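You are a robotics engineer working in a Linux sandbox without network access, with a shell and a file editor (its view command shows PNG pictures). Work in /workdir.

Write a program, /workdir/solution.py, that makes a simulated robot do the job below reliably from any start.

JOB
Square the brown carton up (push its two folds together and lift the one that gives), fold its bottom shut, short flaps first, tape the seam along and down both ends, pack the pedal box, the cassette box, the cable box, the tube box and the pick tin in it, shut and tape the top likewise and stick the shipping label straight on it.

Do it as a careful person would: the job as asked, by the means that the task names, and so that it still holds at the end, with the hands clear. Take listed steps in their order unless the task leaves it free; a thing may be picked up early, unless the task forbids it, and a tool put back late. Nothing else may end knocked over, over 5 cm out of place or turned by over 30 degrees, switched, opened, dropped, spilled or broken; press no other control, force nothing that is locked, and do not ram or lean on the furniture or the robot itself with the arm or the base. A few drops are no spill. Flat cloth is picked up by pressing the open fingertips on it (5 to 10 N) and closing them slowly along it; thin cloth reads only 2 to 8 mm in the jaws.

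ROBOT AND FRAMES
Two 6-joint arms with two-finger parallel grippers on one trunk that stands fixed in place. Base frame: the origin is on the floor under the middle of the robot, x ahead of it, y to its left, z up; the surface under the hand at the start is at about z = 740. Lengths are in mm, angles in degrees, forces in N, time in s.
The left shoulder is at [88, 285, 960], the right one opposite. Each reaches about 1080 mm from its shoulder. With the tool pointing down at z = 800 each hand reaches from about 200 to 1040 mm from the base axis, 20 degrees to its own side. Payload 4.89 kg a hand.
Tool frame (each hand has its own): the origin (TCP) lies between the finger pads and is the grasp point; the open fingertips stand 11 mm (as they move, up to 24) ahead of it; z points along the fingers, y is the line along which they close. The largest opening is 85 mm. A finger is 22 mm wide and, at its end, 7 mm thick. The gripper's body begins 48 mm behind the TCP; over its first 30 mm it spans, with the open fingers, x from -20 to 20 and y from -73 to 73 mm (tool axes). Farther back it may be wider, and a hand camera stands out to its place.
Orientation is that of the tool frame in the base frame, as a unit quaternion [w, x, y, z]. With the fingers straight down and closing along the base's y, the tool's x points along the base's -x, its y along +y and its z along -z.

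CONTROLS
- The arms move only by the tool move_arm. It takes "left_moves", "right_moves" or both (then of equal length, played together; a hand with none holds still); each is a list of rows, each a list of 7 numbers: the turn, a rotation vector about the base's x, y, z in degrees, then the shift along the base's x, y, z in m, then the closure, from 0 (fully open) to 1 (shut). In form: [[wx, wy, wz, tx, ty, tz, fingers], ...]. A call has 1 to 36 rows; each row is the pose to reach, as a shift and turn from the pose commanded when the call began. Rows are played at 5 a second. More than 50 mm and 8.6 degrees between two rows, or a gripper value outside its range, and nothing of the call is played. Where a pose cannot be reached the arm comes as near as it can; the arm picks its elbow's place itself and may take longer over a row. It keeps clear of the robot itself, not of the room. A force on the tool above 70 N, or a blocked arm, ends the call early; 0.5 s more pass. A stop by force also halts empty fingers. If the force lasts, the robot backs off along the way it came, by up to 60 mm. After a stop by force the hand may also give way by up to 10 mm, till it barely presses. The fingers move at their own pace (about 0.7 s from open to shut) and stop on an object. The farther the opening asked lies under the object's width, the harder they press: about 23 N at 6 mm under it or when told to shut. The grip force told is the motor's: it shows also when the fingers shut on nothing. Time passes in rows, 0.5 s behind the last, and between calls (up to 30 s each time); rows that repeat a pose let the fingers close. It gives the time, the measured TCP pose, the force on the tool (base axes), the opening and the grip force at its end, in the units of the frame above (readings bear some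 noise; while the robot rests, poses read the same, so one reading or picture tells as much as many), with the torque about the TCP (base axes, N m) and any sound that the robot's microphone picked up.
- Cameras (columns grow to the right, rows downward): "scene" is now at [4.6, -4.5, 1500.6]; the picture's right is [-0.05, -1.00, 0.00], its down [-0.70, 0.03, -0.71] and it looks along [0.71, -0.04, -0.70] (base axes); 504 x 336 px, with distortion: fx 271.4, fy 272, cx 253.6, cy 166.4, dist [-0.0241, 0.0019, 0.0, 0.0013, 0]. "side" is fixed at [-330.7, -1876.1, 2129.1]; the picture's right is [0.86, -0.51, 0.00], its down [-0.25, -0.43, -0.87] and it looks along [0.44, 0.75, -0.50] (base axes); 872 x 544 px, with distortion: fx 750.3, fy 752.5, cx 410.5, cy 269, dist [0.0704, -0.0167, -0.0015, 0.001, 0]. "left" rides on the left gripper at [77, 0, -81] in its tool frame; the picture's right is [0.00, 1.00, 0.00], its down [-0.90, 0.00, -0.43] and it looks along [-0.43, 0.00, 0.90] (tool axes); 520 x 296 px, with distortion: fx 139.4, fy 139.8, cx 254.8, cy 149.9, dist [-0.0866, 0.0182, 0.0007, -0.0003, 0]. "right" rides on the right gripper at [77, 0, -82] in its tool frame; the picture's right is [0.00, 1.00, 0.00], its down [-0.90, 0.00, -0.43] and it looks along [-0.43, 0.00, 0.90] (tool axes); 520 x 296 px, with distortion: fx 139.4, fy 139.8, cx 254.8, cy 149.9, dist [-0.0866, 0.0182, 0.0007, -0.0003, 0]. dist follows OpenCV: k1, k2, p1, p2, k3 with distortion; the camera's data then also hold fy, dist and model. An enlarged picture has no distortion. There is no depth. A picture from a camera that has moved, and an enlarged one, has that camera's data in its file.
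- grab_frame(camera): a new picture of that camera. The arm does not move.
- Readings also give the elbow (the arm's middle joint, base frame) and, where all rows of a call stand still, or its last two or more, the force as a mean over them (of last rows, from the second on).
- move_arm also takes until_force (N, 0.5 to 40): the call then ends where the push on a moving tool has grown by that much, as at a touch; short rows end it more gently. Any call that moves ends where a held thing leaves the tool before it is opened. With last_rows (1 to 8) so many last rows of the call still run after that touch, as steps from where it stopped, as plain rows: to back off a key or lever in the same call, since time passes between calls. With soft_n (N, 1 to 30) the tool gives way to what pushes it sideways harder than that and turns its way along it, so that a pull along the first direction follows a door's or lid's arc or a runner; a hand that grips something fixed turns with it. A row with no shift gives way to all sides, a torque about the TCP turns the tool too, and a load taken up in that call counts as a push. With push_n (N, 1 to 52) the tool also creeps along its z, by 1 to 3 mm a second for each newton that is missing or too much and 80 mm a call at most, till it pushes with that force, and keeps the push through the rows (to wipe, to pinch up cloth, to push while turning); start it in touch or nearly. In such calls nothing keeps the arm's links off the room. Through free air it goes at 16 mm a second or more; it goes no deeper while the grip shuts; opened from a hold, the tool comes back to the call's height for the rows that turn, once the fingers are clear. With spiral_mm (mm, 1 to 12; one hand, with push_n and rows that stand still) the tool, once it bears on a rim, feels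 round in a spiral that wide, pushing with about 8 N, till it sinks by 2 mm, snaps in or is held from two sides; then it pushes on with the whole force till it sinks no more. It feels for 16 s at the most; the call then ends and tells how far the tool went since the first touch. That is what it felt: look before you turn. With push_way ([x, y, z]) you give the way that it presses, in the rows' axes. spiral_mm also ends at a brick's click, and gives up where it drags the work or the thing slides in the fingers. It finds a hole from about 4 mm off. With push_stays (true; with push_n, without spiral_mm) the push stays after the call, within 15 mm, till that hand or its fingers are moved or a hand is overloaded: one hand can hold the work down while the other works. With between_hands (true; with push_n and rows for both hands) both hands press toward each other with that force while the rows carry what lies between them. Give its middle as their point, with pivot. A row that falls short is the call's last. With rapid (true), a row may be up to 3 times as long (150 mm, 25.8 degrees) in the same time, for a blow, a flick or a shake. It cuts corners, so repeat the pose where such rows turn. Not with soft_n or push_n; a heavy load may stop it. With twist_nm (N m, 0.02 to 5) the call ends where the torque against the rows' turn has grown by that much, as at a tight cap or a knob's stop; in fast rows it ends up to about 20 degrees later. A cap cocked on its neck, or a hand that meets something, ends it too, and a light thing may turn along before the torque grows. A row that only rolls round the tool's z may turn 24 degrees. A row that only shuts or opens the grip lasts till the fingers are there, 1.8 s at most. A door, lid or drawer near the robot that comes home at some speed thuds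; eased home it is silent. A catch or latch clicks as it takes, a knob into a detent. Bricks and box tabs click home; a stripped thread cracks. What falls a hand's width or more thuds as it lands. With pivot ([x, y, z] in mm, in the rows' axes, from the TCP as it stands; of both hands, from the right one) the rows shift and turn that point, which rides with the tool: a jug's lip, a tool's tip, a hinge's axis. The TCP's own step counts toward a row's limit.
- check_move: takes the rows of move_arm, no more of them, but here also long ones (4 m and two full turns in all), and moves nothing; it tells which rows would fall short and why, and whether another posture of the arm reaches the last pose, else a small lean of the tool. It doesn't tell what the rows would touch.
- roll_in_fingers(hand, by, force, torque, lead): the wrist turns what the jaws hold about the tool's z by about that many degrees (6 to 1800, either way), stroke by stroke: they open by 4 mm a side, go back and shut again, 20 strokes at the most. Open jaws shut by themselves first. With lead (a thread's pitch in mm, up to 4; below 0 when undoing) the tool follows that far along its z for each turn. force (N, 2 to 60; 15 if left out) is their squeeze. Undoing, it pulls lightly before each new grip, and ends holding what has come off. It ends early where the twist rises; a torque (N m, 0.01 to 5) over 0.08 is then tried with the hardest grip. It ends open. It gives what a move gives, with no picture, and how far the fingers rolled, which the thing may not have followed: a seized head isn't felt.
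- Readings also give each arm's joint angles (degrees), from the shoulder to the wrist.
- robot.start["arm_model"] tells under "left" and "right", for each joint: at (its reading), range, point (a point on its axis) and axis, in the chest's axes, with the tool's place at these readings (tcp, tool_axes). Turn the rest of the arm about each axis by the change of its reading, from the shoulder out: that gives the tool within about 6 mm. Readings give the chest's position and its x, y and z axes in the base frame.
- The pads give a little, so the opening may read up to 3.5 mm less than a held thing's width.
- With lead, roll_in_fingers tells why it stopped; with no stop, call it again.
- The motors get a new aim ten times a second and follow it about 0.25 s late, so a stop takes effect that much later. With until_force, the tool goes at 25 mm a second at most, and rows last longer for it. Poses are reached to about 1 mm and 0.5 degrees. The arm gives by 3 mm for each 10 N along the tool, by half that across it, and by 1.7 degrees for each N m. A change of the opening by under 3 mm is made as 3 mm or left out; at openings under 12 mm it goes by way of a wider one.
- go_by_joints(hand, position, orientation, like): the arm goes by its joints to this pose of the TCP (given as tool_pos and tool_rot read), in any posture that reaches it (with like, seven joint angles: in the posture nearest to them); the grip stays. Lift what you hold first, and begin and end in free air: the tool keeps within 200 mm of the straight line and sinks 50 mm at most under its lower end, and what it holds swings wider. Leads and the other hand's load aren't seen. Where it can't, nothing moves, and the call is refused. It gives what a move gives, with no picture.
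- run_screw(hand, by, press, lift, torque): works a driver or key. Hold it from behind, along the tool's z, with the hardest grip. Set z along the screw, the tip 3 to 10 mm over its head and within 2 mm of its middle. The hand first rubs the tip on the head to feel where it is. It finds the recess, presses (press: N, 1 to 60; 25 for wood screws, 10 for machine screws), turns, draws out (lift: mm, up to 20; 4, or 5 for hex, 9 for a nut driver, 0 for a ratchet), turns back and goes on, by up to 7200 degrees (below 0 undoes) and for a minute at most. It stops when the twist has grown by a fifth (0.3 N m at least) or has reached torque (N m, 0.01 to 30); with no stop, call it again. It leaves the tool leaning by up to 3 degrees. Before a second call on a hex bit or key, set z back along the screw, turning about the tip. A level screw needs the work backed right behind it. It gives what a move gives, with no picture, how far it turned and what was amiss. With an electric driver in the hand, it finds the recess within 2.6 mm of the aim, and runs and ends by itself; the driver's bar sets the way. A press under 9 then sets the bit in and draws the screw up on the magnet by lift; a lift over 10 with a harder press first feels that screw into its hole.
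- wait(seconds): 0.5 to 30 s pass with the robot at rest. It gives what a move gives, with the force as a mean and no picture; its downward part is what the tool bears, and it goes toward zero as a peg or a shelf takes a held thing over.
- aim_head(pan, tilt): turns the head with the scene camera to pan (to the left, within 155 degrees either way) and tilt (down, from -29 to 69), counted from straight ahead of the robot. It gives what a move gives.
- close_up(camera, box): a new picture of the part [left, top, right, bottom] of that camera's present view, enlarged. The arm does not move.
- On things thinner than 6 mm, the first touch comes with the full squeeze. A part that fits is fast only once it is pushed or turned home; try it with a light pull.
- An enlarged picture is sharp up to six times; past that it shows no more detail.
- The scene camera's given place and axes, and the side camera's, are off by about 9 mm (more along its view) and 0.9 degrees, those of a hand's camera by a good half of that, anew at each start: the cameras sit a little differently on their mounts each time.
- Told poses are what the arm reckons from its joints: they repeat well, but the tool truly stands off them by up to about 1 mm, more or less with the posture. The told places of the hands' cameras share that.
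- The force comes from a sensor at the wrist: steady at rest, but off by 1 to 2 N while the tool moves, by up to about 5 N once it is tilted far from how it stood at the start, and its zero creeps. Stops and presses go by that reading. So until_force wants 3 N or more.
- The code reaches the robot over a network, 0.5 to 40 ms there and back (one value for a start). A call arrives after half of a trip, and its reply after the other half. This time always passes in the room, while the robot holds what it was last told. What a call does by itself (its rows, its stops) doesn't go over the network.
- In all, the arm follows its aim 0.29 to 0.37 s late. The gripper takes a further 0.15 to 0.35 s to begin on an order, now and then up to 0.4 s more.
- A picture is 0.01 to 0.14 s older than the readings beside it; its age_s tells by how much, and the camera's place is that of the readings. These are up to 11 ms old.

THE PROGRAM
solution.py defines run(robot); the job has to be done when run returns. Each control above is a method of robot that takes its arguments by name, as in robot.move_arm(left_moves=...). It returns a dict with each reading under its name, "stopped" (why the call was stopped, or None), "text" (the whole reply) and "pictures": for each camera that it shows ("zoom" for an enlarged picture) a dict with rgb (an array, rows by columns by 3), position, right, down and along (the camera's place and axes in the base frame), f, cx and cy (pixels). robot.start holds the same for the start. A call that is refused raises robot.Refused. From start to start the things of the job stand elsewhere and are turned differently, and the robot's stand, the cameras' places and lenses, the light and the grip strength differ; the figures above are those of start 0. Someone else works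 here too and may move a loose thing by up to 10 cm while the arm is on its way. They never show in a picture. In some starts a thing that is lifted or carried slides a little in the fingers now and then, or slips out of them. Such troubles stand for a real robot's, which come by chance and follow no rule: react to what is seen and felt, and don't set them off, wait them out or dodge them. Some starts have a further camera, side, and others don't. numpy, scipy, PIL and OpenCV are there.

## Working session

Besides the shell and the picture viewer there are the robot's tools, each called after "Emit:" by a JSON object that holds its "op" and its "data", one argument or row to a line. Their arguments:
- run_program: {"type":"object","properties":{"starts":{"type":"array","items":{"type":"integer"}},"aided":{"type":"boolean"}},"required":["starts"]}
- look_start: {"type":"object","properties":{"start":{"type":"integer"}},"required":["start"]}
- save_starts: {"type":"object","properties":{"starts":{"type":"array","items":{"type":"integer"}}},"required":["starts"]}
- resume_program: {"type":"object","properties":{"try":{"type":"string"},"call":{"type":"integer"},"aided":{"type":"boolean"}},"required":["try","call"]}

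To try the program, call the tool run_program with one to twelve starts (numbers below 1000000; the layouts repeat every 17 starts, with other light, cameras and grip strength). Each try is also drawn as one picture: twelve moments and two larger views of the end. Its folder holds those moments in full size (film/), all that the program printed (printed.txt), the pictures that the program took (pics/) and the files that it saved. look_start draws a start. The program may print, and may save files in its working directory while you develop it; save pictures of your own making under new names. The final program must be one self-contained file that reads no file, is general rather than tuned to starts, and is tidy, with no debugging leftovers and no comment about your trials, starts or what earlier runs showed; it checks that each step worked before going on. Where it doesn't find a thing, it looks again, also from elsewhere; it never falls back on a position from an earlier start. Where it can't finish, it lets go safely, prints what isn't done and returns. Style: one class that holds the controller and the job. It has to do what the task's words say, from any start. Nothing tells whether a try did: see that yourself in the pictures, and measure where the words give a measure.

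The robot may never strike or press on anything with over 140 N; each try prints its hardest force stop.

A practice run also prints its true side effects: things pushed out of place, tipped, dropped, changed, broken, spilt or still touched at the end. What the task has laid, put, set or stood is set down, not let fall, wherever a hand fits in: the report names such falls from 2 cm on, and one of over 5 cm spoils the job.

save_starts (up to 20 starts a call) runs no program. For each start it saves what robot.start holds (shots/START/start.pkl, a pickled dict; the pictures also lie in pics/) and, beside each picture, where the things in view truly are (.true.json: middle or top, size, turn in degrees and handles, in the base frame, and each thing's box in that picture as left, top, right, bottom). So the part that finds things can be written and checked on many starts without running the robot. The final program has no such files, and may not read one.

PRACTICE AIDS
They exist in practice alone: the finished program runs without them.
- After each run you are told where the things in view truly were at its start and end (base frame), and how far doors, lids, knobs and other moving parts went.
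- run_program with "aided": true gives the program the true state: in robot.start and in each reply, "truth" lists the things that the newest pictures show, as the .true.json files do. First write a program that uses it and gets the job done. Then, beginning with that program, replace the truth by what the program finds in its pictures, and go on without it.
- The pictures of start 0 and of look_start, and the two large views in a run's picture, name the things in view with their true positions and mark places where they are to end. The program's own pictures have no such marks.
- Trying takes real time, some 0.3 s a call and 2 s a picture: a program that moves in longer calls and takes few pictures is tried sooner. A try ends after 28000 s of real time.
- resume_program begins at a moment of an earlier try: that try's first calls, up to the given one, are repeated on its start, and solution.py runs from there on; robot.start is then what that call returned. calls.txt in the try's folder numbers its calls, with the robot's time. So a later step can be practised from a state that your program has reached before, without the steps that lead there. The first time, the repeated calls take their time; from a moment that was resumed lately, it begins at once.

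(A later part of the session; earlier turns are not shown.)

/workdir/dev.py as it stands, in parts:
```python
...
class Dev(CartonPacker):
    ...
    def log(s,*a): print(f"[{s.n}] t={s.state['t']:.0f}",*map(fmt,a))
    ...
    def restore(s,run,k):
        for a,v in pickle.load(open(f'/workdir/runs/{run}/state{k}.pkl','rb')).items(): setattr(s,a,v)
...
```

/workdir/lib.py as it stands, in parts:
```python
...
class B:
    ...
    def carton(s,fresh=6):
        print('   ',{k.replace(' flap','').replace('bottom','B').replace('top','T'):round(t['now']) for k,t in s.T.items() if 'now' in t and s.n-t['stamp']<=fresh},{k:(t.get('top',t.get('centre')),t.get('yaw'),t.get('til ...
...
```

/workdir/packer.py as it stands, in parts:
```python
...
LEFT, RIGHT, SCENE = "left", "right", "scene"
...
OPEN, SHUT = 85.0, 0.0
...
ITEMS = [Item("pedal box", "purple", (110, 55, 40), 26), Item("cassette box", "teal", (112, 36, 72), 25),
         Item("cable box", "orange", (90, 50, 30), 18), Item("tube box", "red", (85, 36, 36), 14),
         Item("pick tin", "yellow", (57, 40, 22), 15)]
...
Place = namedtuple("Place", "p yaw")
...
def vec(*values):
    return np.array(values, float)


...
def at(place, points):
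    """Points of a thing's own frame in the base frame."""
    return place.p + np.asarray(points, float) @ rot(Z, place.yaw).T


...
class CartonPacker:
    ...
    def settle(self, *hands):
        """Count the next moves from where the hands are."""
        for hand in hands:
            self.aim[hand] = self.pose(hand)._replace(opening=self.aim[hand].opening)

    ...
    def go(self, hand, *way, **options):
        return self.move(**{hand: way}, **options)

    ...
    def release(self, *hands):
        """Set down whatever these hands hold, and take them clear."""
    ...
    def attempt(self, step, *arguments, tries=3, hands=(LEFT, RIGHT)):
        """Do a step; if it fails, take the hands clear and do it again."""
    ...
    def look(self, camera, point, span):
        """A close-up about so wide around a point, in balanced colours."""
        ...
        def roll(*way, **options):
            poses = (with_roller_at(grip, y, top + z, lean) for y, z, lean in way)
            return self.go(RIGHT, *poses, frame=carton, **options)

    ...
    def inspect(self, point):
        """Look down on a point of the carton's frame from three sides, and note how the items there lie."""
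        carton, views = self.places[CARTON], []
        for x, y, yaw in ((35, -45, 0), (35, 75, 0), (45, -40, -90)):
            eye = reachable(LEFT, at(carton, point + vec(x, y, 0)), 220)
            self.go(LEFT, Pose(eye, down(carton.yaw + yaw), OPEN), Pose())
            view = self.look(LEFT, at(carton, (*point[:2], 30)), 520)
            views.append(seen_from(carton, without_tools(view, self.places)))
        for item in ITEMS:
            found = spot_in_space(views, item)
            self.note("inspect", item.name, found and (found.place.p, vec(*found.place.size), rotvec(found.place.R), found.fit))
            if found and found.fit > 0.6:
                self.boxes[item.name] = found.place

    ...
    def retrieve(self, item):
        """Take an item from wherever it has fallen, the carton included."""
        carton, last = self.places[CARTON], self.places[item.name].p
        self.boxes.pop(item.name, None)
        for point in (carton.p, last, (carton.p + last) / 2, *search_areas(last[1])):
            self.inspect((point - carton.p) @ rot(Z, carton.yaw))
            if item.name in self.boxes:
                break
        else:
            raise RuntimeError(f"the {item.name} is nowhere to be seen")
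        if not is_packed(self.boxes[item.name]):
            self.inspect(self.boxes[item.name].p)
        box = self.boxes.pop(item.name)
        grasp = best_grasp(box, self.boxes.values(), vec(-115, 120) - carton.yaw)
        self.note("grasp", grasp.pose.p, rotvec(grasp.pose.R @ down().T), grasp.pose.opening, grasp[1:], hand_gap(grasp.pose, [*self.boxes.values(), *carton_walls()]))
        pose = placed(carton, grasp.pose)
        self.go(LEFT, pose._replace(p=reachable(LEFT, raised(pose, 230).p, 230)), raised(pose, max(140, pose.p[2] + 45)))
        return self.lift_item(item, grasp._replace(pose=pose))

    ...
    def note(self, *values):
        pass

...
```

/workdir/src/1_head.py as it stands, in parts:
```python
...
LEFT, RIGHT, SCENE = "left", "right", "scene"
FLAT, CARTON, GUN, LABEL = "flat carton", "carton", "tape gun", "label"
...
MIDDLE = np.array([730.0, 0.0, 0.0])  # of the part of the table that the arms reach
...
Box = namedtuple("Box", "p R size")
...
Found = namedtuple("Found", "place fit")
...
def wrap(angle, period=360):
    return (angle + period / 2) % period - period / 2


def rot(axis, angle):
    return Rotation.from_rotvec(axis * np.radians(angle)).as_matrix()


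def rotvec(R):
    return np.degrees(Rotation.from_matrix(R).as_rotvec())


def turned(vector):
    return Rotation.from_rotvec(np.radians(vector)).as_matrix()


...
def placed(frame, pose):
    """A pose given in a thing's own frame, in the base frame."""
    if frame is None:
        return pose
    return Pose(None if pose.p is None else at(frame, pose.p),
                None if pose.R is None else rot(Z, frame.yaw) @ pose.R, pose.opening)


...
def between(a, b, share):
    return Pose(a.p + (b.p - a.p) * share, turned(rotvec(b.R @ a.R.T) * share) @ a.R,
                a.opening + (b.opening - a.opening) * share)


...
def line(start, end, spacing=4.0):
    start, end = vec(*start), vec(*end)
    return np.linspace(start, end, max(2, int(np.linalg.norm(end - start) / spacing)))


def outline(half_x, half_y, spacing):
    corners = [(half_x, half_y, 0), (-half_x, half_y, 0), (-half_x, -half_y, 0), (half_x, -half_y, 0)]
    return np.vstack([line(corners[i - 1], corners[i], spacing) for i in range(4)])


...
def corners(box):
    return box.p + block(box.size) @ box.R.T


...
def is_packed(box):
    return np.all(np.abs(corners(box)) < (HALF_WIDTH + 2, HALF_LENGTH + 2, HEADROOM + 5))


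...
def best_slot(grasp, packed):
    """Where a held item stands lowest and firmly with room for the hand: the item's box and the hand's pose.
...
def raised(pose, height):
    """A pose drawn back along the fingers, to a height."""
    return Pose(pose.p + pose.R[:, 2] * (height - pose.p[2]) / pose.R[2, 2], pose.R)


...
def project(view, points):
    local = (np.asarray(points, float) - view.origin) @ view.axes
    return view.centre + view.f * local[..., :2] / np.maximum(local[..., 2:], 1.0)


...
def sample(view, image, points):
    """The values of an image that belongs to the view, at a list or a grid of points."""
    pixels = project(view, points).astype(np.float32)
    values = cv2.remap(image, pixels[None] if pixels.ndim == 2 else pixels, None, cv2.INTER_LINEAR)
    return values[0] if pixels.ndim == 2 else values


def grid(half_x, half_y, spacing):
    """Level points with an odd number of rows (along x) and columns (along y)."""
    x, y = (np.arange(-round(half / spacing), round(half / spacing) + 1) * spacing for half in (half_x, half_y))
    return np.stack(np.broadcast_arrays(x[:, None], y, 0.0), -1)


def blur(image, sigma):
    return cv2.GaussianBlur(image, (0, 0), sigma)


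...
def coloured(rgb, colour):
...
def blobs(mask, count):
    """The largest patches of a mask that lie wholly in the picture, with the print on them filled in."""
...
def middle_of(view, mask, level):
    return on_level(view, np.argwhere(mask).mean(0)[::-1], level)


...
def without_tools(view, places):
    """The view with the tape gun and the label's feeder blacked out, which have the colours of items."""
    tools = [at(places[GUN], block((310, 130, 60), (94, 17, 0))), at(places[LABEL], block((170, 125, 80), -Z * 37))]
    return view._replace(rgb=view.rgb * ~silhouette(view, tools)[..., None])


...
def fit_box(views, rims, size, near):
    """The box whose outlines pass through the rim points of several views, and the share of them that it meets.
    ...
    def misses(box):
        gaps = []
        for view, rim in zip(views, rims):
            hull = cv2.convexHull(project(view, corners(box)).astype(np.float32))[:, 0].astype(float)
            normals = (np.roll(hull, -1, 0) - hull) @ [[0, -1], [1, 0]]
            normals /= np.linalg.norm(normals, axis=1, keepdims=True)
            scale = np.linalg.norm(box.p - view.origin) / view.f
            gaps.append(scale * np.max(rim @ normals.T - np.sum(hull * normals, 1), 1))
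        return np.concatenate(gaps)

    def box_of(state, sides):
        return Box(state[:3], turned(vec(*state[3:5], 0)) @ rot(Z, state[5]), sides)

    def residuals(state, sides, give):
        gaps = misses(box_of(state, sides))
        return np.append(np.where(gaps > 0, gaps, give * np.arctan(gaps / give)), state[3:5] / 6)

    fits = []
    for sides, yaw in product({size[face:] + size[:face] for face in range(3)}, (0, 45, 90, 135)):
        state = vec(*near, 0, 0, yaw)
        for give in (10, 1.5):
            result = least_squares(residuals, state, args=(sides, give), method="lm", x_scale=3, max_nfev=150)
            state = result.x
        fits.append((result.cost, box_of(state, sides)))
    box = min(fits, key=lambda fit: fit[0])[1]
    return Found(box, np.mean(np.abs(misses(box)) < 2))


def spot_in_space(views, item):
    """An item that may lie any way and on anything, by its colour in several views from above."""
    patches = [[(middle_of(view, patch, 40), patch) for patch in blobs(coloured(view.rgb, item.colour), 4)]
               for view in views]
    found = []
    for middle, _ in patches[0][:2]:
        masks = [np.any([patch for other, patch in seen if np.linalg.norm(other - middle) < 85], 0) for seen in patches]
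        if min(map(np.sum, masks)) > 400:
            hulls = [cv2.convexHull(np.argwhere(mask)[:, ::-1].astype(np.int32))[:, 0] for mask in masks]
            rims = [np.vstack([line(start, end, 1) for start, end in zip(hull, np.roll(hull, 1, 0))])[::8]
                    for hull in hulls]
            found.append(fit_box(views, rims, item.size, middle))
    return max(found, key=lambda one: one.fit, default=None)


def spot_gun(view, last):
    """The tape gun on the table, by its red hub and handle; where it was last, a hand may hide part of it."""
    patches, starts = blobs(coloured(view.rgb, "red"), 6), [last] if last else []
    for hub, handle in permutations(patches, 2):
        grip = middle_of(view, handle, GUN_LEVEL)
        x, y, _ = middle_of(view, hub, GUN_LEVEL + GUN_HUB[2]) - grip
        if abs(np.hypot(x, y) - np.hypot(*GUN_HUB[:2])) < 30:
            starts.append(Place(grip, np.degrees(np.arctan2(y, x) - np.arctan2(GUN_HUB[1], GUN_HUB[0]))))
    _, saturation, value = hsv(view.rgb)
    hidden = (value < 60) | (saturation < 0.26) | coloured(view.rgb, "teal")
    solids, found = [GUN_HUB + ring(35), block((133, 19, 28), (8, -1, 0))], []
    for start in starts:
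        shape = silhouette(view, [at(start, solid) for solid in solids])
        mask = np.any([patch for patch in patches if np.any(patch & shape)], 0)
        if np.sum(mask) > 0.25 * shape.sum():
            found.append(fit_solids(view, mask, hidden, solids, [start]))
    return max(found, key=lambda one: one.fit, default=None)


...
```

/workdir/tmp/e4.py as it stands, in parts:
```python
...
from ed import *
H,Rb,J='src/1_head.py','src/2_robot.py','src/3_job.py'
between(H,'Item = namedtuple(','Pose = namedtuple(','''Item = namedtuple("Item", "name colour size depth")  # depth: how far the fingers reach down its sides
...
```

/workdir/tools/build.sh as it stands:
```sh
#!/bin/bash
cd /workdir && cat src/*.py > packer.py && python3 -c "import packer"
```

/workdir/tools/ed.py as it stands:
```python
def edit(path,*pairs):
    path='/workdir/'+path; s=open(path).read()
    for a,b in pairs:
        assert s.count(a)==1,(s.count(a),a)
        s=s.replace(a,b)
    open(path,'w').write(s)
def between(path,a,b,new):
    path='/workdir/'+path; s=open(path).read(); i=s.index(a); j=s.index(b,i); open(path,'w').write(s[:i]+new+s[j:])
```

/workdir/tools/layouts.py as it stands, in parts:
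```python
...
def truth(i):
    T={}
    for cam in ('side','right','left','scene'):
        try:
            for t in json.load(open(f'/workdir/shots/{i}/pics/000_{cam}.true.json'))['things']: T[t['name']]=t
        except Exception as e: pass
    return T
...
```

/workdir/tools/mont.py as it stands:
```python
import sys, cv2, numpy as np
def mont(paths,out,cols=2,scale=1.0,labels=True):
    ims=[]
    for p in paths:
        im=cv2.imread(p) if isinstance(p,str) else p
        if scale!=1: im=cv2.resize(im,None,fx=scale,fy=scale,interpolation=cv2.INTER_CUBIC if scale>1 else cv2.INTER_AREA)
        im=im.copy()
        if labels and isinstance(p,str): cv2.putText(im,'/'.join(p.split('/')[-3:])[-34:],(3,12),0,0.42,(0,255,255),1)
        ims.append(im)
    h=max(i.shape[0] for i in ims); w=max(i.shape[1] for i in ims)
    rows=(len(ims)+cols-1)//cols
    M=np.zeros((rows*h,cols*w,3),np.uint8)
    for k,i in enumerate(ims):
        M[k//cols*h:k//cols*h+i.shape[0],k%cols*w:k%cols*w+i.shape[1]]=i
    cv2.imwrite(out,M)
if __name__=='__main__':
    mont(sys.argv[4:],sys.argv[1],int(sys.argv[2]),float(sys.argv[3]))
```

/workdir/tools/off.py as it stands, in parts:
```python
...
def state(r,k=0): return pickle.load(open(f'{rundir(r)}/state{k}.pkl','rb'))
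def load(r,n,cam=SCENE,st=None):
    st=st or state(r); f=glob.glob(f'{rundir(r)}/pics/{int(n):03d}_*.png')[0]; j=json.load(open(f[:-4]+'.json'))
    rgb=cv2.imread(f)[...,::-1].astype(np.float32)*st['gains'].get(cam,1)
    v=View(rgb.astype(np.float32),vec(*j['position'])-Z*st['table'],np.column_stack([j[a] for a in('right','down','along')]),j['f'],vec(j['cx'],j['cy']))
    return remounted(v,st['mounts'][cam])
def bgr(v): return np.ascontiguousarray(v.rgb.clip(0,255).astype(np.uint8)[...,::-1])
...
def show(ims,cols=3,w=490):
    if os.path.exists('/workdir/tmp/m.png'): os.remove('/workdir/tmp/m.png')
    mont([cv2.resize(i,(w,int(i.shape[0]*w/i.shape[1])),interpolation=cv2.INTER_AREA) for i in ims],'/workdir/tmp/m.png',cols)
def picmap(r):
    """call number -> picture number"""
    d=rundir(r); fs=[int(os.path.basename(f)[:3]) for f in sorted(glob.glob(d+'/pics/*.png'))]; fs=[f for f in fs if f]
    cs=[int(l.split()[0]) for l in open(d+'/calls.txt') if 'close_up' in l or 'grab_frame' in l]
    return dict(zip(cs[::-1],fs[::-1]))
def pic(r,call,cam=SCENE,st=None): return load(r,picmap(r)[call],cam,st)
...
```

View /workdir/tmp/m.png

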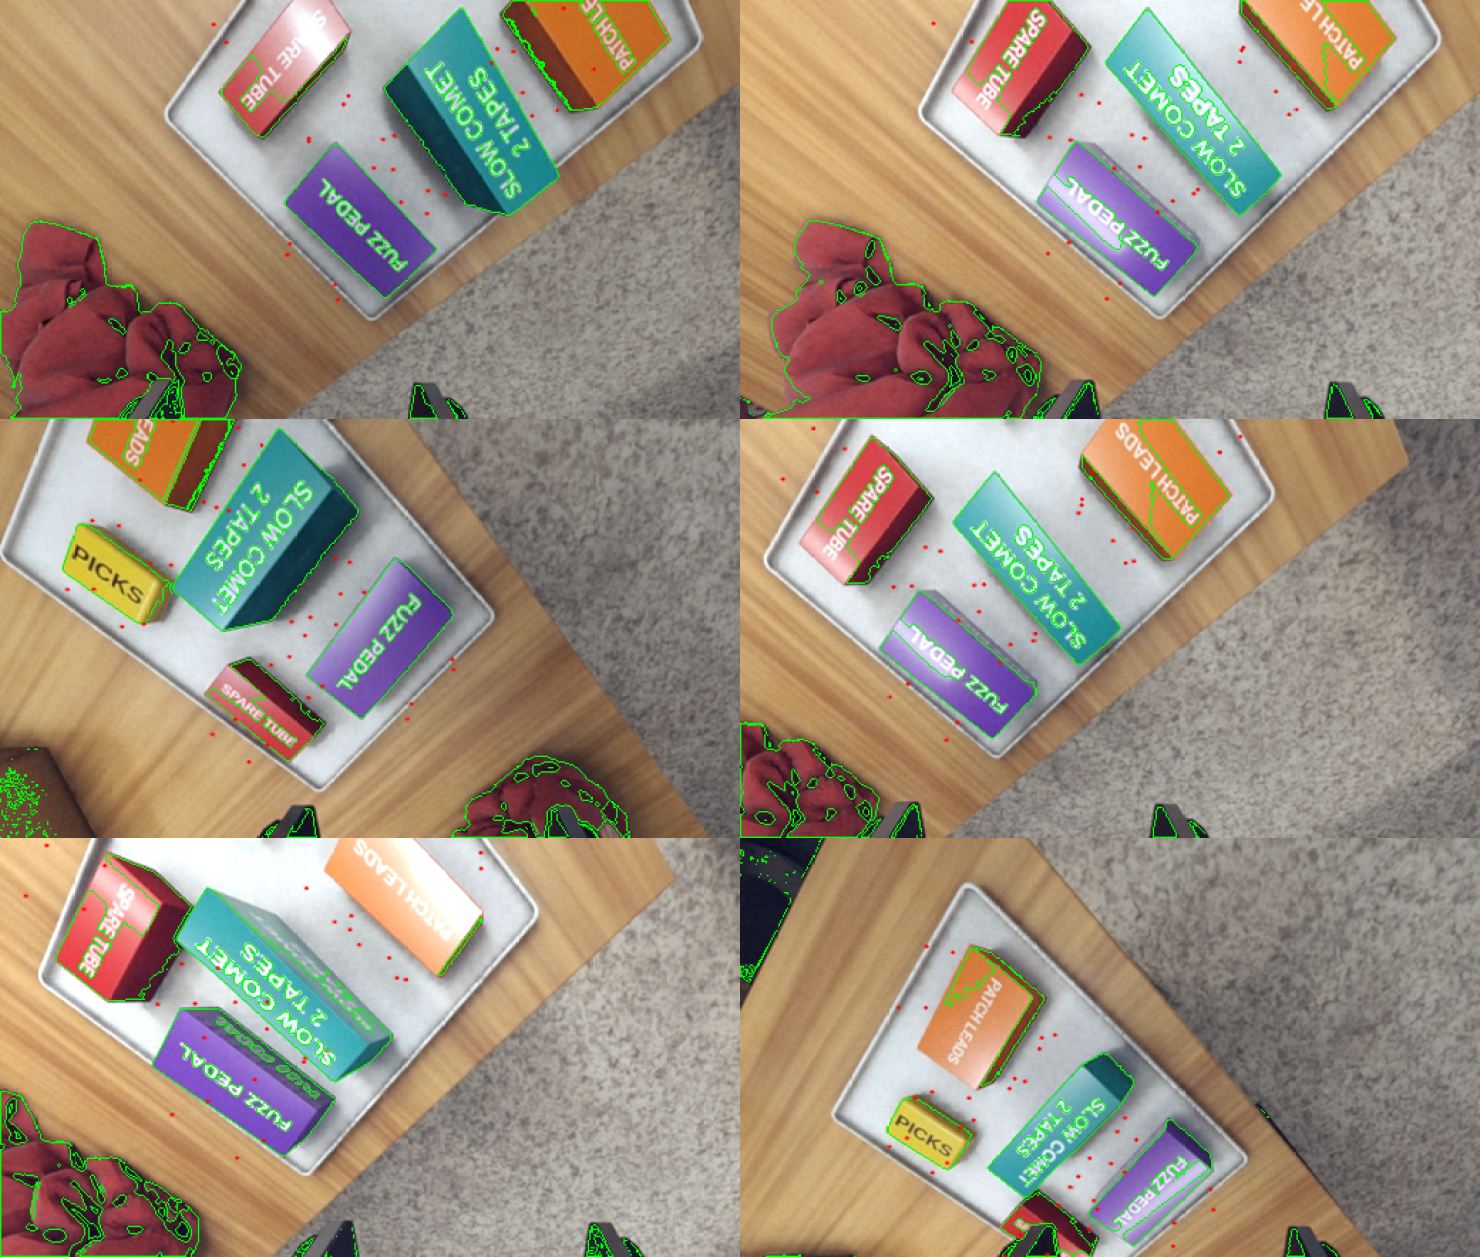

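```bash
cd /workdir && cat > tmp/v2.py <<'E'
import sys,time; sys.path.insert(0,'tools')
from off import *
st=state('066_start40',4); pm=picmap('067_start40')
T={'pedal box':((824,439,24),5),'cassette box':((733,435,40),1),'cable box':((637,440,19),7),'tube box':((798,326,22),91),'pick tin':((658,326,15),97)}
ns=[c-228 for c in pm if c>240 and 'close_up' in [l for l in open('runs/067_start40/calls.txt') if l.startswith(f'{c} ')][0]]
V=[(n,pic('067_start40',228+n,LEFT,st)) for n in ns if 13<n<180]
V=[(n,v) for n,v in V if v.origin[2]<500]
pickle.dump(V[:16],open('tmp/V67.pkl','wb'))
print([n for n,v in V][:16])
def stats(tag,px):
    px=np.vstack(px).astype(np.float32)[None]; h,s,v=np.moveaxis(cv2.cvtColor(px,cv2.COLOR_RGB2HSV),-1,0); h=(h+60)%360-60
    print(tag,'hue',np.percentile(h,[2,10,50,90,98]),'sat',np.percentile(s*100,[2,10,50,90,98]),'chroma',np.percentile(s*v,[2,10,50,90,98]))
for it in ITEMS:
    p,y=T[it.name]; px=[]
    for yy in (y,y+90):
        pass
    for n,v in V:
        pl=Place(vec(*p),y+90); L,W,H=it.size
        pts=at(pl,np.vstack([line((-L/2+4,s*(W/2-4),H/2),(L/2-4,s*(W/2-4),H/2)) for s in (1,-1)])); q=project(v,pts)
        if np.all((q>2)&(q<vec(*v.rgb.shape[1::-1])-2)): px.append(sample(v,blur(v.rgb,.7),pts))
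    stats(f'{it.name} {len(px)}',px)
for tag,pts in (('wood',vec(740,200,0)+grid(100,25,8).reshape(-1,3)),('floor',at(Place(vec(703,-14,6),47.6),grid(30,60,8).reshape(-1,3)))):
    px=[]
    for n,v in V:
        q=project(v,pts)
        if np.all((q>2)&(q<vec(*v.rgb.shape[1::-1])-2)) and (tag=='wood' or n<22): px.append(sample(v,blur(v.rgb,.7),pts))
    stats(f'{tag} {len(px)}',px)
show([bgr(v) for n,v in V[:3]],3,490)
E
python tmp/v2.py
```

```text
[174, 171, 168, 165, 162, 159, 156, 153, 150, 147, 144, 141, 138, 135, 132, 129]
pedal box 13 hue [233.9 254.7 262.2 264.1 265.6] sat [11.1 22.7 53.  61.6 64.2] chroma [ 33.3  50.4  90.6 111.3 118.4]
cassette box 11 hue [183.1 183.7 184.8 188.6 195.1] sat [21.7 27.4 53.8 73.3 80.3] chroma [ 49.3  60.2  91.  117.7 125. ]
cable box 8 hue [-2.3 15.1 22.7 25.7 26.4] sat [ 9.9 25.8 63.6 73.4 77. ] chroma [ 24.2  56.7 140.1 163.5 173. ]
tube box 15 hue [-7.1 -5.  -2.7 -0.4  1.6] sat [20.4 37.  67.4 75.6 76.9] chroma [ 50.2  79.2 128.2 150.  175.6]
pick tin 15 hue [49.2 50.2 51.7 52.5 52.9] sat [40.5 52.6 66.8 74.1 77.7] chroma [ 89.7 121.3 146.2 169.6 176.1]
wood 12 hue [29.8 32.2 34.7 36.3 37.1] sat [19.8 25.5 36.1 42.6 44.8] chroma [42.3 57.6 77.5 86.3 91.6]
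floor 3 hue [30.2 32.2 35.1 37.1 38. ] sat [28.2 29.6 31.1 32.4 33.3] chroma [41.8 46.  52.2 56.3 58.5]
```

View /workdir/tmp/m.png

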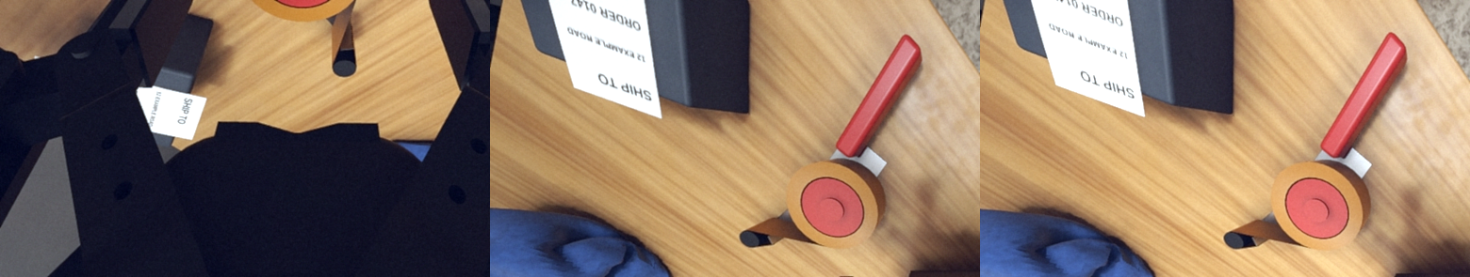

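```bash
cd /workdir && cat > tmp/e5.py <<'E'
import sys; sys.path.insert(0,'tools')
from ed import *
H,Rb,J='src/1_head.py','src/2_robot.py','src/3_job.py'
edit(H,('''            hull = cv2.convexHull(project(view, corners(box)).astype(np.float32))[:, 0].astype(float)
''','''            pixels = project(view, corners(box))
            hull = pixels[cv2.convexHull(pixels.astype(np.float32), returnPoints=False)[:, 0]]
'''))
E
python tmp/e5.py; bash tools/build.sh; cat > tmp/v3.py <<'E'
import sys,time; sys.path.insert(0,'tools')
from off import *
st=state('066_start40',4)
if not os.path.exists('tmp/S67.pkl'):
    S={n:[pic('067_start40',228+c,LEFT,st) for c in (n-6,n-3,n)] for n in (30,39,48,57,66,75,84,93)}; pickle.dump(S,open('tmp/S67.pkl','wb'))
S=pickle.load(open('tmp/S67.pkl','rb'))
T={'pedal box':((824,439,24),5),'cassette box':((733,435,40),1),'cable box':((637,440,19),7),'tube box':((798,326,22),91),'pick tin':((658,326,15),97)}
for n,V in S.items():
    for it in ITEMS:
        t=time.time(); f=spot_in_space(V,it)
        if f: b=f.place; print(n,it.name,b.p-T[it.name][0],b.size,rotvec(b.R),round(f.fit,2),round(time.time()-t,1))
E
python tmp/v3.py
```

```text
30 pedal box [ 3.3  1.9 -0.5] (110, 55, 40) [-7.  -6.3 95. ] 0.93 0.6
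30 cassette box [0.6 1.1 0.8] (112, 36, 72) [ 0.2  0.2 90.8] 1.0 0.5
39 tube box [ 2.6  4.7 -4.2] (85, 36, 36) [10.7 -2.5  0.6] 0.91 0.5
48 pedal box [2.1 1.6 0. ] (110, 55, 40) [-6.2 -4.7 94.6] 0.82 0.5
48 cassette box [3.  1.5 0.9] (112, 36, 72) [-2.9 -3.  91.2] 0.9 0.6
57 cable box [ 0.3  0.9 -7.2] (90, 50, 30) [-7.6  6.6 95. ] 0.44 0.8
57 pick tin [-0.3  4.5  8. ] (57, 40, 22) [  -5.    33.8 -170.7] 0.67 1.2
66 pedal box [2.1 1.8 0.3] (110, 55, 40) [-2.9 -1.7 95.9] 0.75 1.6
75 tube box [ 3.   3.3 -2.5] (36, 85, 36) [ 6.1 -4.1 91.7] 0.84 1.1
84 pick tin [0.7 1.7 1.9] (57, 40, 22) [13.7  2.8  6.4] 0.9 1.1
93 tube box [ 0.8  3.8 -2.5] (36, 85, 36) [ 6.9 -5.3 90.8] 0.59 0.8
```

```bash
cd /workdir && cat > tmp/e6.py <<'E'
import sys; sys.path.insert(0,'tools')
from ed import *
H,Rb,J='src/1_head.py','src/2_robot.py','src/3_job.py'
between(H,'    def box_of(state, sides):','def spot_gun(','''    def box_of(state, sides):
        tilt = turned(vec(*state[4:], 0)) if len(state) > 4 else np.eye(3)
        return Box(state[:3], tilt @ rot(Z, state[3]), sides)

    def residuals(state, sides, give):
        gaps = misses(box_of(state, sides))
        return np.where(gaps > 0, gaps, give * np.arctan(gaps / give))

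    def refined(state, sides):
        for give in (10, 1.5):
            result = least_squares(residuals, state, args=(sides, give), method="lm", x_scale=3, max_nfev=150)
            state = result.x
        return np.mean(result.fun ** 2), state, sides

    faces = {size[first:] + size[:first] for first in range(3)}
    level = [refined(vec(*near, yaw), sides) for sides, yaw in product(faces, (0, 45, 90, 135))]
    tilted = [refined(vec(*state, 0, 0), sides) for _, state, sides in sorted(level, key=lambda fit: fit[0])[:6]]
    if VERB: print('   ',round(min(f[0] for f in level),2),round(min(f[0] for f in tilted),2),end=' ')
    box = box_of(*min(level + tilted, key=lambda fit: fit[0] if len(fit[1]) == 4 else 1.3 * fit[0] + 1.0)[1:])
    return Found(box, np.mean(np.abs(misses(box)) < 2.5))

VERB=0
def spot_in_space(views, item):
    """An item that may lie any way and on anything, by its colour in several views from above."""
    patches = [[(middle_of(view, patch, 40), patch) for patch in blobs(coloured(view.rgb, item.colour), 4)]
               for view in views]
    found = []
    for middle, _ in patches[0][:2]:
        masks = [np.any([patch for other, patch in seen if np.linalg.norm(other - middle) < 85], 0) for seen in patches]
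        if min(map(np.sum, masks)) > 400:
            hulls = [cv2.convexHull(np.argwhere(mask)[:, ::-1].astype(np.int32))[:, 0] for mask in masks]
            rims = [np.vstack([line(start, end, 1) for start, end in zip(hull, np.roll(hull, 1, 0))])[::8]
                    for hull in hulls]
            found.append(fit_box(views, rims, item.size, middle))
    return max(found, key=lambda one: one.fit, default=None)


''')
between(J,'        carton, last = self.places[CARTON], self.places[item.name].p','        box = self.boxes.pop(item.name)','''        carton, last = self.places[CARTON], self.places[item.name].p
        view = without_tools(self.look(SCENE, MIDDLE, 1300), self.places)
        glimpses = [middle_of(view, patch, 30) for patch in blobs(coloured(view.rgb, item.colour), 3)]
        glimpses.sort(key=lambda point: np.linalg.norm(point - (carton.p + last) / 2))
        self.boxes.pop(item.name, None)
        for point in (carton.p, *glimpses, last, *at(carton, outline(170, 200, 200)[::2])):
            self.inspect((point - carton.p) @ rot(Z, carton.yaw))
            if item.name in self.boxes:
                break
        else:
            raise RuntimeError(f"the {item.name} is nowhere to be seen")
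        if not is_packed(self.boxes[item.name]):
            self.inspect(self.boxes[item.name].p)
''')
edit(J,('found.fit > 0.6:\n                self.boxes','found.fit > 0.5:\n                self.boxes'),
('''            self.note("inspect", item.name, found and (found.place.p, vec(*found.place.size), rotvec(found.place.R), found.fit))
''','''            found and self.note("inspect", item.name, found.place.p, found.place.size, rotvec(found.place.R), found.fit)
'''))
E
python tmp/e6.py; bash tools/build.sh; sed -i 's/^for n,V in S/packer.VERB=1\nfor n,V in S/' tmp/v3.py; python tmp/v3.py; python -c "
from packer import *
print(outline(170,200,200)[::2])"
```

```text
    0.87 0.7 30 pedal box [ 1.6  1.6 -0.1] (110, 55, 40) [ 0.   0.  95.1] 0.89 0.6
    0.42 0.41 30 cassette box [0.7 1.1 0.8] (112, 36, 72) [ 0.   0.  90.8] 1.0 0.6
    1.44 0.46 39 tube box [ 2.   4.1 -4.8] (85, 36, 36) [0.  0.  3.3] 0.72 0.8
    1.22 1.0 48 pedal box [1.3 1.7 0.3] (110, 55, 40) [ 0.  0. 95.] 0.79 0.7
    0.87 0.87 48 cassette box [1.  1.6 1.2] (112, 36, 72) [ 0.   0.  90.6] 0.89 0.6
    2.72 2.5 57 cable box [ 0.   1.2 -5.4] (90, 50, 30) [ 0.   0.  96.1] 0.42 0.9
    1.83 1.37 57 pick tin [0.2 2.5 0.4] (57, 40, 22) [  -0.    -0.  -173.1] 0.6 0.7
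    1.46 1.31 66 pedal box [2.  1.8 1.1] (110, 55, 40) [ 0.   0.  95.6] 0.78 0.6
    1.52 0.94 75 tube box [ 2.6  1.6 -1.9] (36, 85, 36) [ 0.   0.  92.2] 0.7 0.8
    0.92 0.88 84 pick tin [0.6 0.7 1.8] (57, 40, 22) [0.  0.  6.4] 0.84 0.6
    1.89 1.68 93 tube box [1.3 0.4 1.1] (85, 36, 36) [0.  0.  0.9] 0.6 0.8
[[ 170. -200.    0.]
 [ 170.  200.    0.]
 [-170.  200.    0.]
 [-170. -200.    0.]]
```

```bash
cd /workdir && cat >> dev.py <<'E'

class Dropper(Dev):
    """emulates slips: drops[name]=share of the way from the tray to the entry (>1: on the way down)"""
    drops={}
    def stow(s,item,grasp):
        if item.name in s.drops:
            share=s.drops.pop(item.name); box,goal=best_slot(grasp,[b for b in s.boxes.values() if abs(b.p[0])<78 and abs(b.p[1])<114])
            a=s.aim[LEFT]; e=placed(s.places[CARTON],raised(goal,225+grasp.size[2]-grasp.depth))._replace(opening=a.opening)
            s.loads.pop(LEFT); way=[between(a,e,k) for k in np.linspace(0,1,12)[1:]]+[e]*3
            k=int(share*11); way=[w._replace(opening=OPEN if i>=k-2 else a.opening) for i,w in enumerate(way)]
            s.go(LEFT,*way); raise RuntimeError('emulated drop of '+item.name)
        super().stow(item,grasp)
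    def inspect(s,point):
        n=s.n; super().inspect(point); c=s.places[CARTON]; S=getattr(s,'S',[]); s.S=S; truth={}
        for it in ITEMS:
            t=s.T.get(it.name)
            if t and t['stamp']>n:
                truth[it.name]=tr=((vec(*t['centre'])-Z*s.table-c.p)@rot(Z,c.yaw),t['size'],round(wrap(t['yaw']-c.yaw,180)),t['tilt'])
                s.note('   true',it.name,*tr)
        S.append((s.n,c,truth)); pickle.dump(S,open('inspections.pkl','wb'))
    def packing(s,items=ITEMS):
        for item in items:
            try: s.attempt(s.pack_item,item,iter([s.pick]+4*[s.retrieve]),tries=4)
            except RuntimeError as e: s.log('FAILED',item.name,e); s.release(LEFT); continue
            b=s.boxes[item.name]; s.log('packed',item.name,b.p,b.size)
E
cat > solution.py <<'E'
import sys; sys.path.insert(0,'/workdir')
from dev import *
def run(robot):
    d=Dropper(robot); d.restore('066_start40',4); d.settle(LEFT,RIGHT)
    d.packing()
E
```

```text
(no output)
```

Emit:
{"op": "resume_program", "data": {
  "try": "066_start40",
  "call": 228,
  "aided": true
}}

```text
start 40: the program crashed; ended at 668 s after 200 calls; force stops 0; side effects: none; picture: runs/068_start40/film.png
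truly, at the start (base frame, mm): brown carton middle [644.0, 69.0, 742.0], turned -71.0 degrees; pedal box middle [823.0, 439.0, 764.0], turned -84.0 degrees; brown carton inside top [602.0, 55.0, 818.0], turned -71.0 degrees; cassette box middle [733.0, 435.0, 780.0], turned -89.0 degrees; cable box middle [637.0, 440.0, 759.0], turned -83.0 degrees; tube box middle [798.0, 326.0, 762.0], turned 1.0 degrees; pick tin middle [658.0, 326.0, 755.0], turned 7.0 degrees; shipping label middle [697.0, -521.0, 815.0], turned -63.0 degrees; white order tray middle [730.0, 395.0, 746.0], turned -87.0 degrees; brown carton back bottom flap middle [608.0, -102.0, 751.0], turned to 0.0 degrees (shut 90.0, open 0.0); brown carton back wall middle [692.0, -73.0, 751.0], turned to 178.0 degrees (shut 90.0, open 0.0); brown carton front bottom flap middle [560.0, 40.0, 742.0], turned to 0.0 degrees (shut 90.0, open 0.0); red tape gun middle [682.0, -308.0, 769.0], turned 7.0 degrees; brown carton left bottom flap middle [552.0, 75.0, 748.0], turned to 0.0 degrees (shut 90.0, open 0.0); brown carton back top flap middle [776.0, -45.0, 751.0], turned to 0.0 degrees (shut 90.0, open 0.0); brown carton left top flap middle [713.0, 129.0, 748.0], turned to 0.0 degrees (shut 90.0, open 0.0)
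truly, at the end (base frame, mm): brown carton middle [757.0, 41.0, 792.0], turned -43.0 degrees; pedal box middle [669.0, 33.0, 767.0], turned 47.0 degrees; brown carton inside top [705.0, -16.0, 748.0], turned -43.0 degrees; cassette box middle [771.0, -67.0, 783.0], turned 47.0 degrees; cable box middle [729.0, -21.0, 761.0], turned 48.0 degrees; tube box middle [663.0, 31.0, 805.0], turned 47.0 degrees; pick tin middle [658.0, 326.0, 755.0], turned 7.0 degrees; shipping label middle [697.0, -521.0, 815.0], turned -63.0 degrees; brown carton front top flap middle [757.0, 41.0, 881.0], turned to 0.2 degrees (shut 90.0, open 0.0); brown carton back top flap middle [643.0, -92.0, 875.0], turned to -33.9 degrees (shut 90.0, open 0.0); brown carton left top flap middle [625.0, 58.0, 877.0], turned to 0.0 degrees (shut 90.0, open 0.0); brown carton right top flap middle [790.0, -94.0, 877.0], turned to -0.0 degrees (shut 90.0, open 0.0); brown carton back wall middle [658.0, -77.0, 792.0], turned to 92.4 degrees (shut 90.0, open 0.0); brown carton left wall middle [625.0, 58.0, 792.0], turned to 87.6 degrees (shut 90.0, open 0.0); brown carton right wall middle [790.0, -94.0, 792.0], turned to 87.6 degrees (shut 90.0, open 0.0); brown carton front bottom flap middle [731.0, 13.0, 742.0], turned to 90.0 degrees (shut 90.0, open 0.0)
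truly, parts that move: brown carton back bottom flap turns from 90 (shut) to 0 (open) degrees: 0 at the start, 0 to 90.1 on the way, 90 at the end; brown carton back wall turns from 90 (shut) to 0 (open) degrees: 178 at the start, 92.4 to 178 on the way, 92.4 at the end; brown carton front bottom flap turns from 90 (shut) to 0 (open) degrees: 0 at the start, 0 to 90.1 on the way, 90 at the end; brown carton left bottom flap turns from 90 (shut) to 0 (open) degrees: 0 at the start, 0 to 89.8 on the way, 89.7 at the end; brown carton back top flap turns from 90 (shut) to 0 (open) degrees: 0 at the start, -34 to 0 on the way, -33.9 at the end; brown carton left top flap turns from 90 (shut) to 0 (open) degrees: 0 at the start, 0 to 0 on the way, 0 at the end; brown carton front top flap turns from 90 (shut) to 0 (open) degrees: 0.2 at the start, 0.2 to 0.2 on the way, 0.2 at the end; brown carton left wall turns from 90 (shut) to 0 (open) degrees: 87.6 at the start, 87.6 to 87.6 on the way, 87.6 at the end
at its end (1 is at the shoulder); short by 2.0 mm and 4.0 degrees)']
[198] t=665 FAILED tube box a pose is out of reach
[200] SHORT ['left hand out of reach, approached as far as the arm can: row 1 (row 1: joint 3 at its end (1 is at the shoulder); short by 22.0 mm and 0.0 degrees)']
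Traceback (most recent call last):
  File "/workdir/dev.py", line 103, in packing
    try: s.attempt(s.pack_item,item,iter([s.pick]+4*[s.retrieve]),tries=4)
         ~~~~~~~~~^^^^^^^^^^^^^^^^^^^^^^^^^^^^^^^^^^^^^^^^^^^^^^^^^^^^^^^^
  File "/workdir/packer.py", line 935, in attempt
    return step(*arguments)
  File "/workdir/packer.py", line 1640, in pack_item
    self.stow(item, next(ways_to_take)(item))
                    ~~~~~~~~~~~~~~~~~~^^^^^^
  File "/workdir/packer.py", line 1612, in retrieve
    self.go(LEFT, pose._replace(p=reachable(LEFT, raised(pose, 230).p, 230)), raised(pose, max(140, pose.p[2] + 45)))
    ~~~~~~~^^^^^^^^^^^^^^^^^^^^^^^^^^^^^^^^^^^^^^^^^^^^^^^^^^^^^^^^^^^^^^^^^^^^^^^^^^^^^^^^^^^^^^^^^^^^^^^^^^^^^^^^^^
  File "/workdir/packer.py", line 866, in go
    return self.move(**{hand: way}, **options)
           ~~~~~~~~~^^^^^^^^^^^^^^^^^^^^^^^^^^
  File "/workdir/packer.py", line 832, in move
    stopped = self.send({hand: path[first:first + 36] for hand, path in paths.items()}, guard)
  File "/workdir/packer.py", line 862, in send
    raise RuntimeError("a pose is out of reach")
RuntimeError: a pose is out of reach

During handling of the above exception, another exception occurred:

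Traceback (most recent call last):
  File "solution.py", line 5, in run
    d.packing()
    ~~~~~~~~~^^
  File "/workdir/dev.py", line 104, in packing
    except RuntimeError as e: s.log('FAILED',item.name,e); s.release(LEFT); continue
                                                           ~~~~~~~~~^^^^^^
  File "/workdir/packer.py", line 925, in release
    self.park(*hands)
    ~~~~~~~~~^^^^^^^^
  File "/workdir/packer.py", line 900, in park
    self.move(**ways)
    ~~~~~~~~~^^^^^^^^
  File "/workdir/packer.py", line 832, in move
    stopped = self.send({hand: path[first:first + 36] for hand, path in paths.items()}, guard)
  File "/workdir/packer.py", line 862, in send
    raise RuntimeError("a pose is out of reach")
RuntimeError: a pose is out of reach
```

```bash
cd /workdir && grep -v "^ \|^$\|Traceback" runs/068_start40/printed.txt | cut -c1-200 | head -20; grep -v glance runs/068_start40/notes.txt | cut -c1-170 | head -75
```

```text
[26] t=417 packed pedal box [12. 66. 26.] (110 55 40)
[52] t=458 packed cassette box [  9.7 -81.7  45.9] (112 36 72)
[78] t=498 packed cable box [ 14.8 -16.3  24. ] (90 50 30)
Trying again: the tube box does not lie well in the carton.
Trying again: the tube box is not in the fingers.
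Trying again: the tube box is not in the fingers.
[198] SHORT ['left hand out of reach, approached as far as the arm can: row 12 (row 12: joint 3 at its end (1 is at the shoulder); short by 2.0 mm and 4.0 degrees)']
[198] t=665 FAILED tube box a pose is out of reach
[200] SHORT ['left hand out of reach, approached as far as the arm can: row 1 (row 1: joint 3 at its end (1 is at the shoulder); short by 22.0 mm and 0.0 degrees)']
RuntimeError: a pose is out of reach
During handling of the above exception, another exception occurred:
RuntimeError: a pose is out of reach
[13] t=400 pedal box [12. 66. 26.] 17.0 [-0.  -2.8  2.6] 55.2
[25] t=411 inspect pedal box [ -16.7 -108.6   66.5] (110 55 40) [ 0.   0.  -9.3] 0.42
[25] t=411    true pedal box [11.7 58.5 27.2] (110.0 55.0 40.0) -1 0
[25] t=411    true cassette box [353.2 280.3  40.2] (112.0 36.0 72.0) 43 0
[25] t=411    true cable box [292.5 354.8  19.2] (90.0 50.0 30.0) 49 0
[25] t=411    true tube box [316.1 159.   22.2] (85.0 36.0 36.0) -47 0
[25] t=411    true pick tin [222.1 262.7  15.2] (60.0 42.0 22.0) -41 0
[39] t=441 cassette box [  6. -84.  42.] -17.0 [0.1 2.4 2.2] 35.1
[51] t=452 inspect pedal box [ -1.8 -32.4 193.3] (40 110 55) [ 14.  -33.7 101. ] 0.09
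[51] t=452 inspect cassette box [  9.7 -81.7  45.9] (112 36 72) [0.  0.  0.1] 0.90
[51] t=452    true pedal box [11.6 61.2 27.2] (110.0 55.0 40.0) 0 0
[51] t=452    true cassette box [  8.  -81.6  43.2] (112.0 36.0 72.0) 0 0
[51] t=452    true cable box [287.4 362.2  19.2] (90.0 50.0 30.0) 50 0
[51] t=452    true tube box [313.9 166.7  22.2] (85.0 36.0 36.0) -46 0
[51] t=452    true pick tin [218.4 269.1  15.2] (60.0 42.0 22.0) -40 0
[65] t=480 cable box [ 12. -24.  21.] -17.0 [0.2 4.1 9.9] 48.9
[77] t=490 inspect pedal box [ -1.2 -21.7 217.4] (40 110 55) [ 12.6 -36.4 106. ] 0.09
[77] t=490 inspect cassette box [  9.6 -80.7  45.4] (112 36 72) [ 0.  0. -0.] 0.78
[77] t=490 inspect cable box [ 14.8 -16.3  24. ] (90 50 30) [ 0.   0.  -1.9] 0.58
[77] t=490    true pedal box [12.  62.5 27.2] (110.0 55.0 40.0) 0 0
[77] t=490    true cassette box [  7.8 -80.3  43.2] (112.0 36.0 72.0) 0 0
[77] t=490    true cable box [ 13.1 -18.2  21.2] (90.0 50.0 30.0) 1 5
[77] t=490    true tube box [314.7 166.7  22.2] (85.0 36.0 36.0) -46 0
[77] t=490    true pick tin [219.7 269.5  15.2] (60.0 42.0 22.0) -40 0
[91] t=516 tube box [ 6. 75. 64.] 17.0 [ 0.4 -3.5  1.8] 35.1
[103] t=527 inspect pedal box [ -2.3 -22.6 205.2] (40 110 55) [ 13.3 -36.  104.5] 0.11
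[103] t=527 inspect cassette box [  6.5 -79.5  45.6] (112 36 72) [ 0.   0.  -0.4] 0.79
[103] t=527 inspect cable box [ 12.2 -15.8  22.6] (90 50 30) [ 0.   0.  -0.7] 0.57
[103] t=527 inspect tube box [  4.8  57.9 122.6] (36 85 36) [ 35.2 -34.4  85.4] 0.53
[103] t=527    true pedal box [ 9.2 63.6 27.2] (110.0 55.0 40.0) 0 0
[103] t=527    true cassette box [  4.9 -79.2  43.2] (112.0 36.0 72.0) 0 0
[103] t=527    true cable box [ 10.2 -17.1  21.2] (90.0 50.0 30.0) 1 5
[103] t=527    true tube box [ 3.7 66.6 65.2] (85.0 36.0 36.0) 0 0
[103] t=527    true pick tin [217.1 270.3  15.2] (60.0 42.0 22.0) -40 0
[118] t=549 inspect pedal box [ -3.  -23.4 204.1] (40 110 55) [ 13.5 -34.8 104.1] 0.12
[118] t=549 inspect cassette box [  6.4 -79.3  46.6] (112 36 72) [ 0.   0.  -0.5] 0.75
[118] t=549 inspect cable box [ 11.8 -14.7  23.1] (90 50 30) [ 0.   0.  -1.6] 0.59
[118] t=549 inspect tube box [  4.2  58.5 121.7] (85 36 36) [43.9 -0.7  1. ] 0.50
[118] t=549    true pedal box [ 9.3 63.8 27.2] (110.0 55.0 40.0) 0 0
[118] t=549    true cassette box [  4.8 -79.   43.2] (112.0 36.0 72.0) 0 0
[118] t=549    true cable box [ 10.2 -17.   21.2] (90.0 50.0 30.0) 1 5
[118] t=549    true tube box [ 3.7 66.8 65.2] (85.0 36.0 36.0) 0 0
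[118] t=549    true pick tin [217.4 270.3  15.2] (60.0 42.0 22.0) -40 0
[127] t=561 inspect pedal box [-14.1  34.8 253.1] (110 55 40) [ 5.4 35.6 62. ] 0.10
[127] t=561 inspect cassette box [  6.8 -79.4  45.4] (112 36 72) [  0.    0.  179.5] 0.70
[127] t=561 inspect cable box [ 11.8 -16.1  20.5] (90 50 30) [  -0.    -0.  -179.8] 0.68
[127] t=561 inspect tube box [  2.9  62.5 115.1] (85 36 36) [   5.6   49.  -172.4] 0.60
[127] t=561    true pedal box [ 9.3 63.8 27.2] (110.0 55.0 40.0) 0 0
[127] t=561    true cassette box [  4.8 -79.   43.2] (112.0 36.0 72.0) 0 0
[127] t=561    true cable box [ 10.2 -17.   21.2] (90.0 50.0 30.0) 1 5
[127] t=561    true tube box [ 3.7 66.8 65.2] (85.0 36.0 36.0) 0 0
[127] t=561    true pick tin [217.4 270.3  15.2] (60.0 42.0 22.0) -40 0
[136] t=572 inspect pedal box [ -9.4  65.9 218. ] (110 55 40) [13.7 29.  50.4] 0.08
[136] t=572 inspect cable box [ 12.5 -16.4  23.2] (90 50 30) [0.  0.  0.6] 0.63
[136] t=572 inspect tube box [ 5.6 68.  98.7] (85 36 36) [0.  0.  0.3] 0.59
[136] t=572    true pedal box [ 9.3 63.8 27.2] (110.0 55.0 40.0) 0 0
[136] t=572    true cassette box [  4.8 -79.   43.2] (112.0 36.0 72.0) 0 0
[136] t=572    true cable box [ 10.2 -17.   21.2] (90.0 50.0 30.0) 1 5
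[136] t=572    true tube box [ 3.7 66.8 65.2] (85.0 36.0 36.0) 0 0
[136] t=572    true pick tin [217.4 270.3  15.2] (60.0 42.0 22.0) -40 0
[136] t=572 grasp [  5.7  62.6 121.3] [24.   0.1  0.3] 54.0 ([85. 36. 36.] 14 0) 7.6
[153] t=599 inspect pedal box [ -2.7 -24.  202.8] (40 110 55) [ 32.   12.2 -70.7] 0.09
[153] t=599 inspect cassette box [  6.7 -79.2  46.5] (112 36 72) [  0.    0.  179.8] 0.75
[153] t=599 inspect cable box [ 11.8 -14.9  24. ] (90 50 30) [ 0.   0.  -1.4] 0.61
[153] t=599 inspect tube box [  5.1  58.1 121.3] (36 85 36) [ 34.3 -33.5  86.4] 0.50
[153] t=599    true pedal box [ 9.2 63.8 27.2] (110.0 55.0 40.0) 0 0
[153] t=599    true cassette box [  4.9 -79.   43.2] (112.0 36.0 72.0) 0 0
[153] t=599    true cable box [ 10.2 -17.   21.2] (90.0 50.0 30.0) 1 5
[153] t=599    true tube box [ 3.7 66.8 65.2] (85.0 36.0 36.0) 0 0
[153] t=599    true pick tin [217.1 270.5  15.2] (60.0 42.0 22.0) -40 0
[162] t=611 inspect pedal box [-14.6  33.6 254.3] (110 55 40) [ -38.     6.8 -112.2] 0.09
[162] t=611 inspect cassette box [  6.7 -79.7  45.7] (112 36 72) [0.  0.  0.1] 0.70
[162] t=611 inspect cable box [ 11.9 -16.1  22.6] (90 50 30) [0.  0.  0.3] 0.55
[162] t=611 inspect tube box [  3.1  62.1 113.4] (85 36 36) [30.2 -1.1  0. ] 0.63
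[162] t=611    true pedal box [ 9.2 63.8 27.2] (110.0 55.0 40.0) 0 0
```

```bash
cd /workdir && cat > tmp/v4.py <<'E'
import sys,time; sys.path.insert(0,'tools')
from off import *
r='068_start40'; st=state('066_start40',4)
ims=[]
for n in (25,103):
  for c in (n-6,n-3,n):
    v=pic(r,228+c,LEFT,st); im=bgr(v)
    for it in ITEMS:
        for m in blobs(coloured(v.rgb,it.colour),4):
            cs=cv2.findContours(m.astype(np.uint8),cv2.RETR_LIST,cv2.CHAIN_APPROX_NONE)[0]; cv2.drawContours(im,cs,-1,dict(purple=(255,0,255),teal=(255,255,0),orange=(0,255,0),red=(0,0,255),yellow=(0,255,255))[it.colour],1)
    ims.append(im)
show(ims,3,490)
E
python tmp/v4.py
```

```text
(no output)
```

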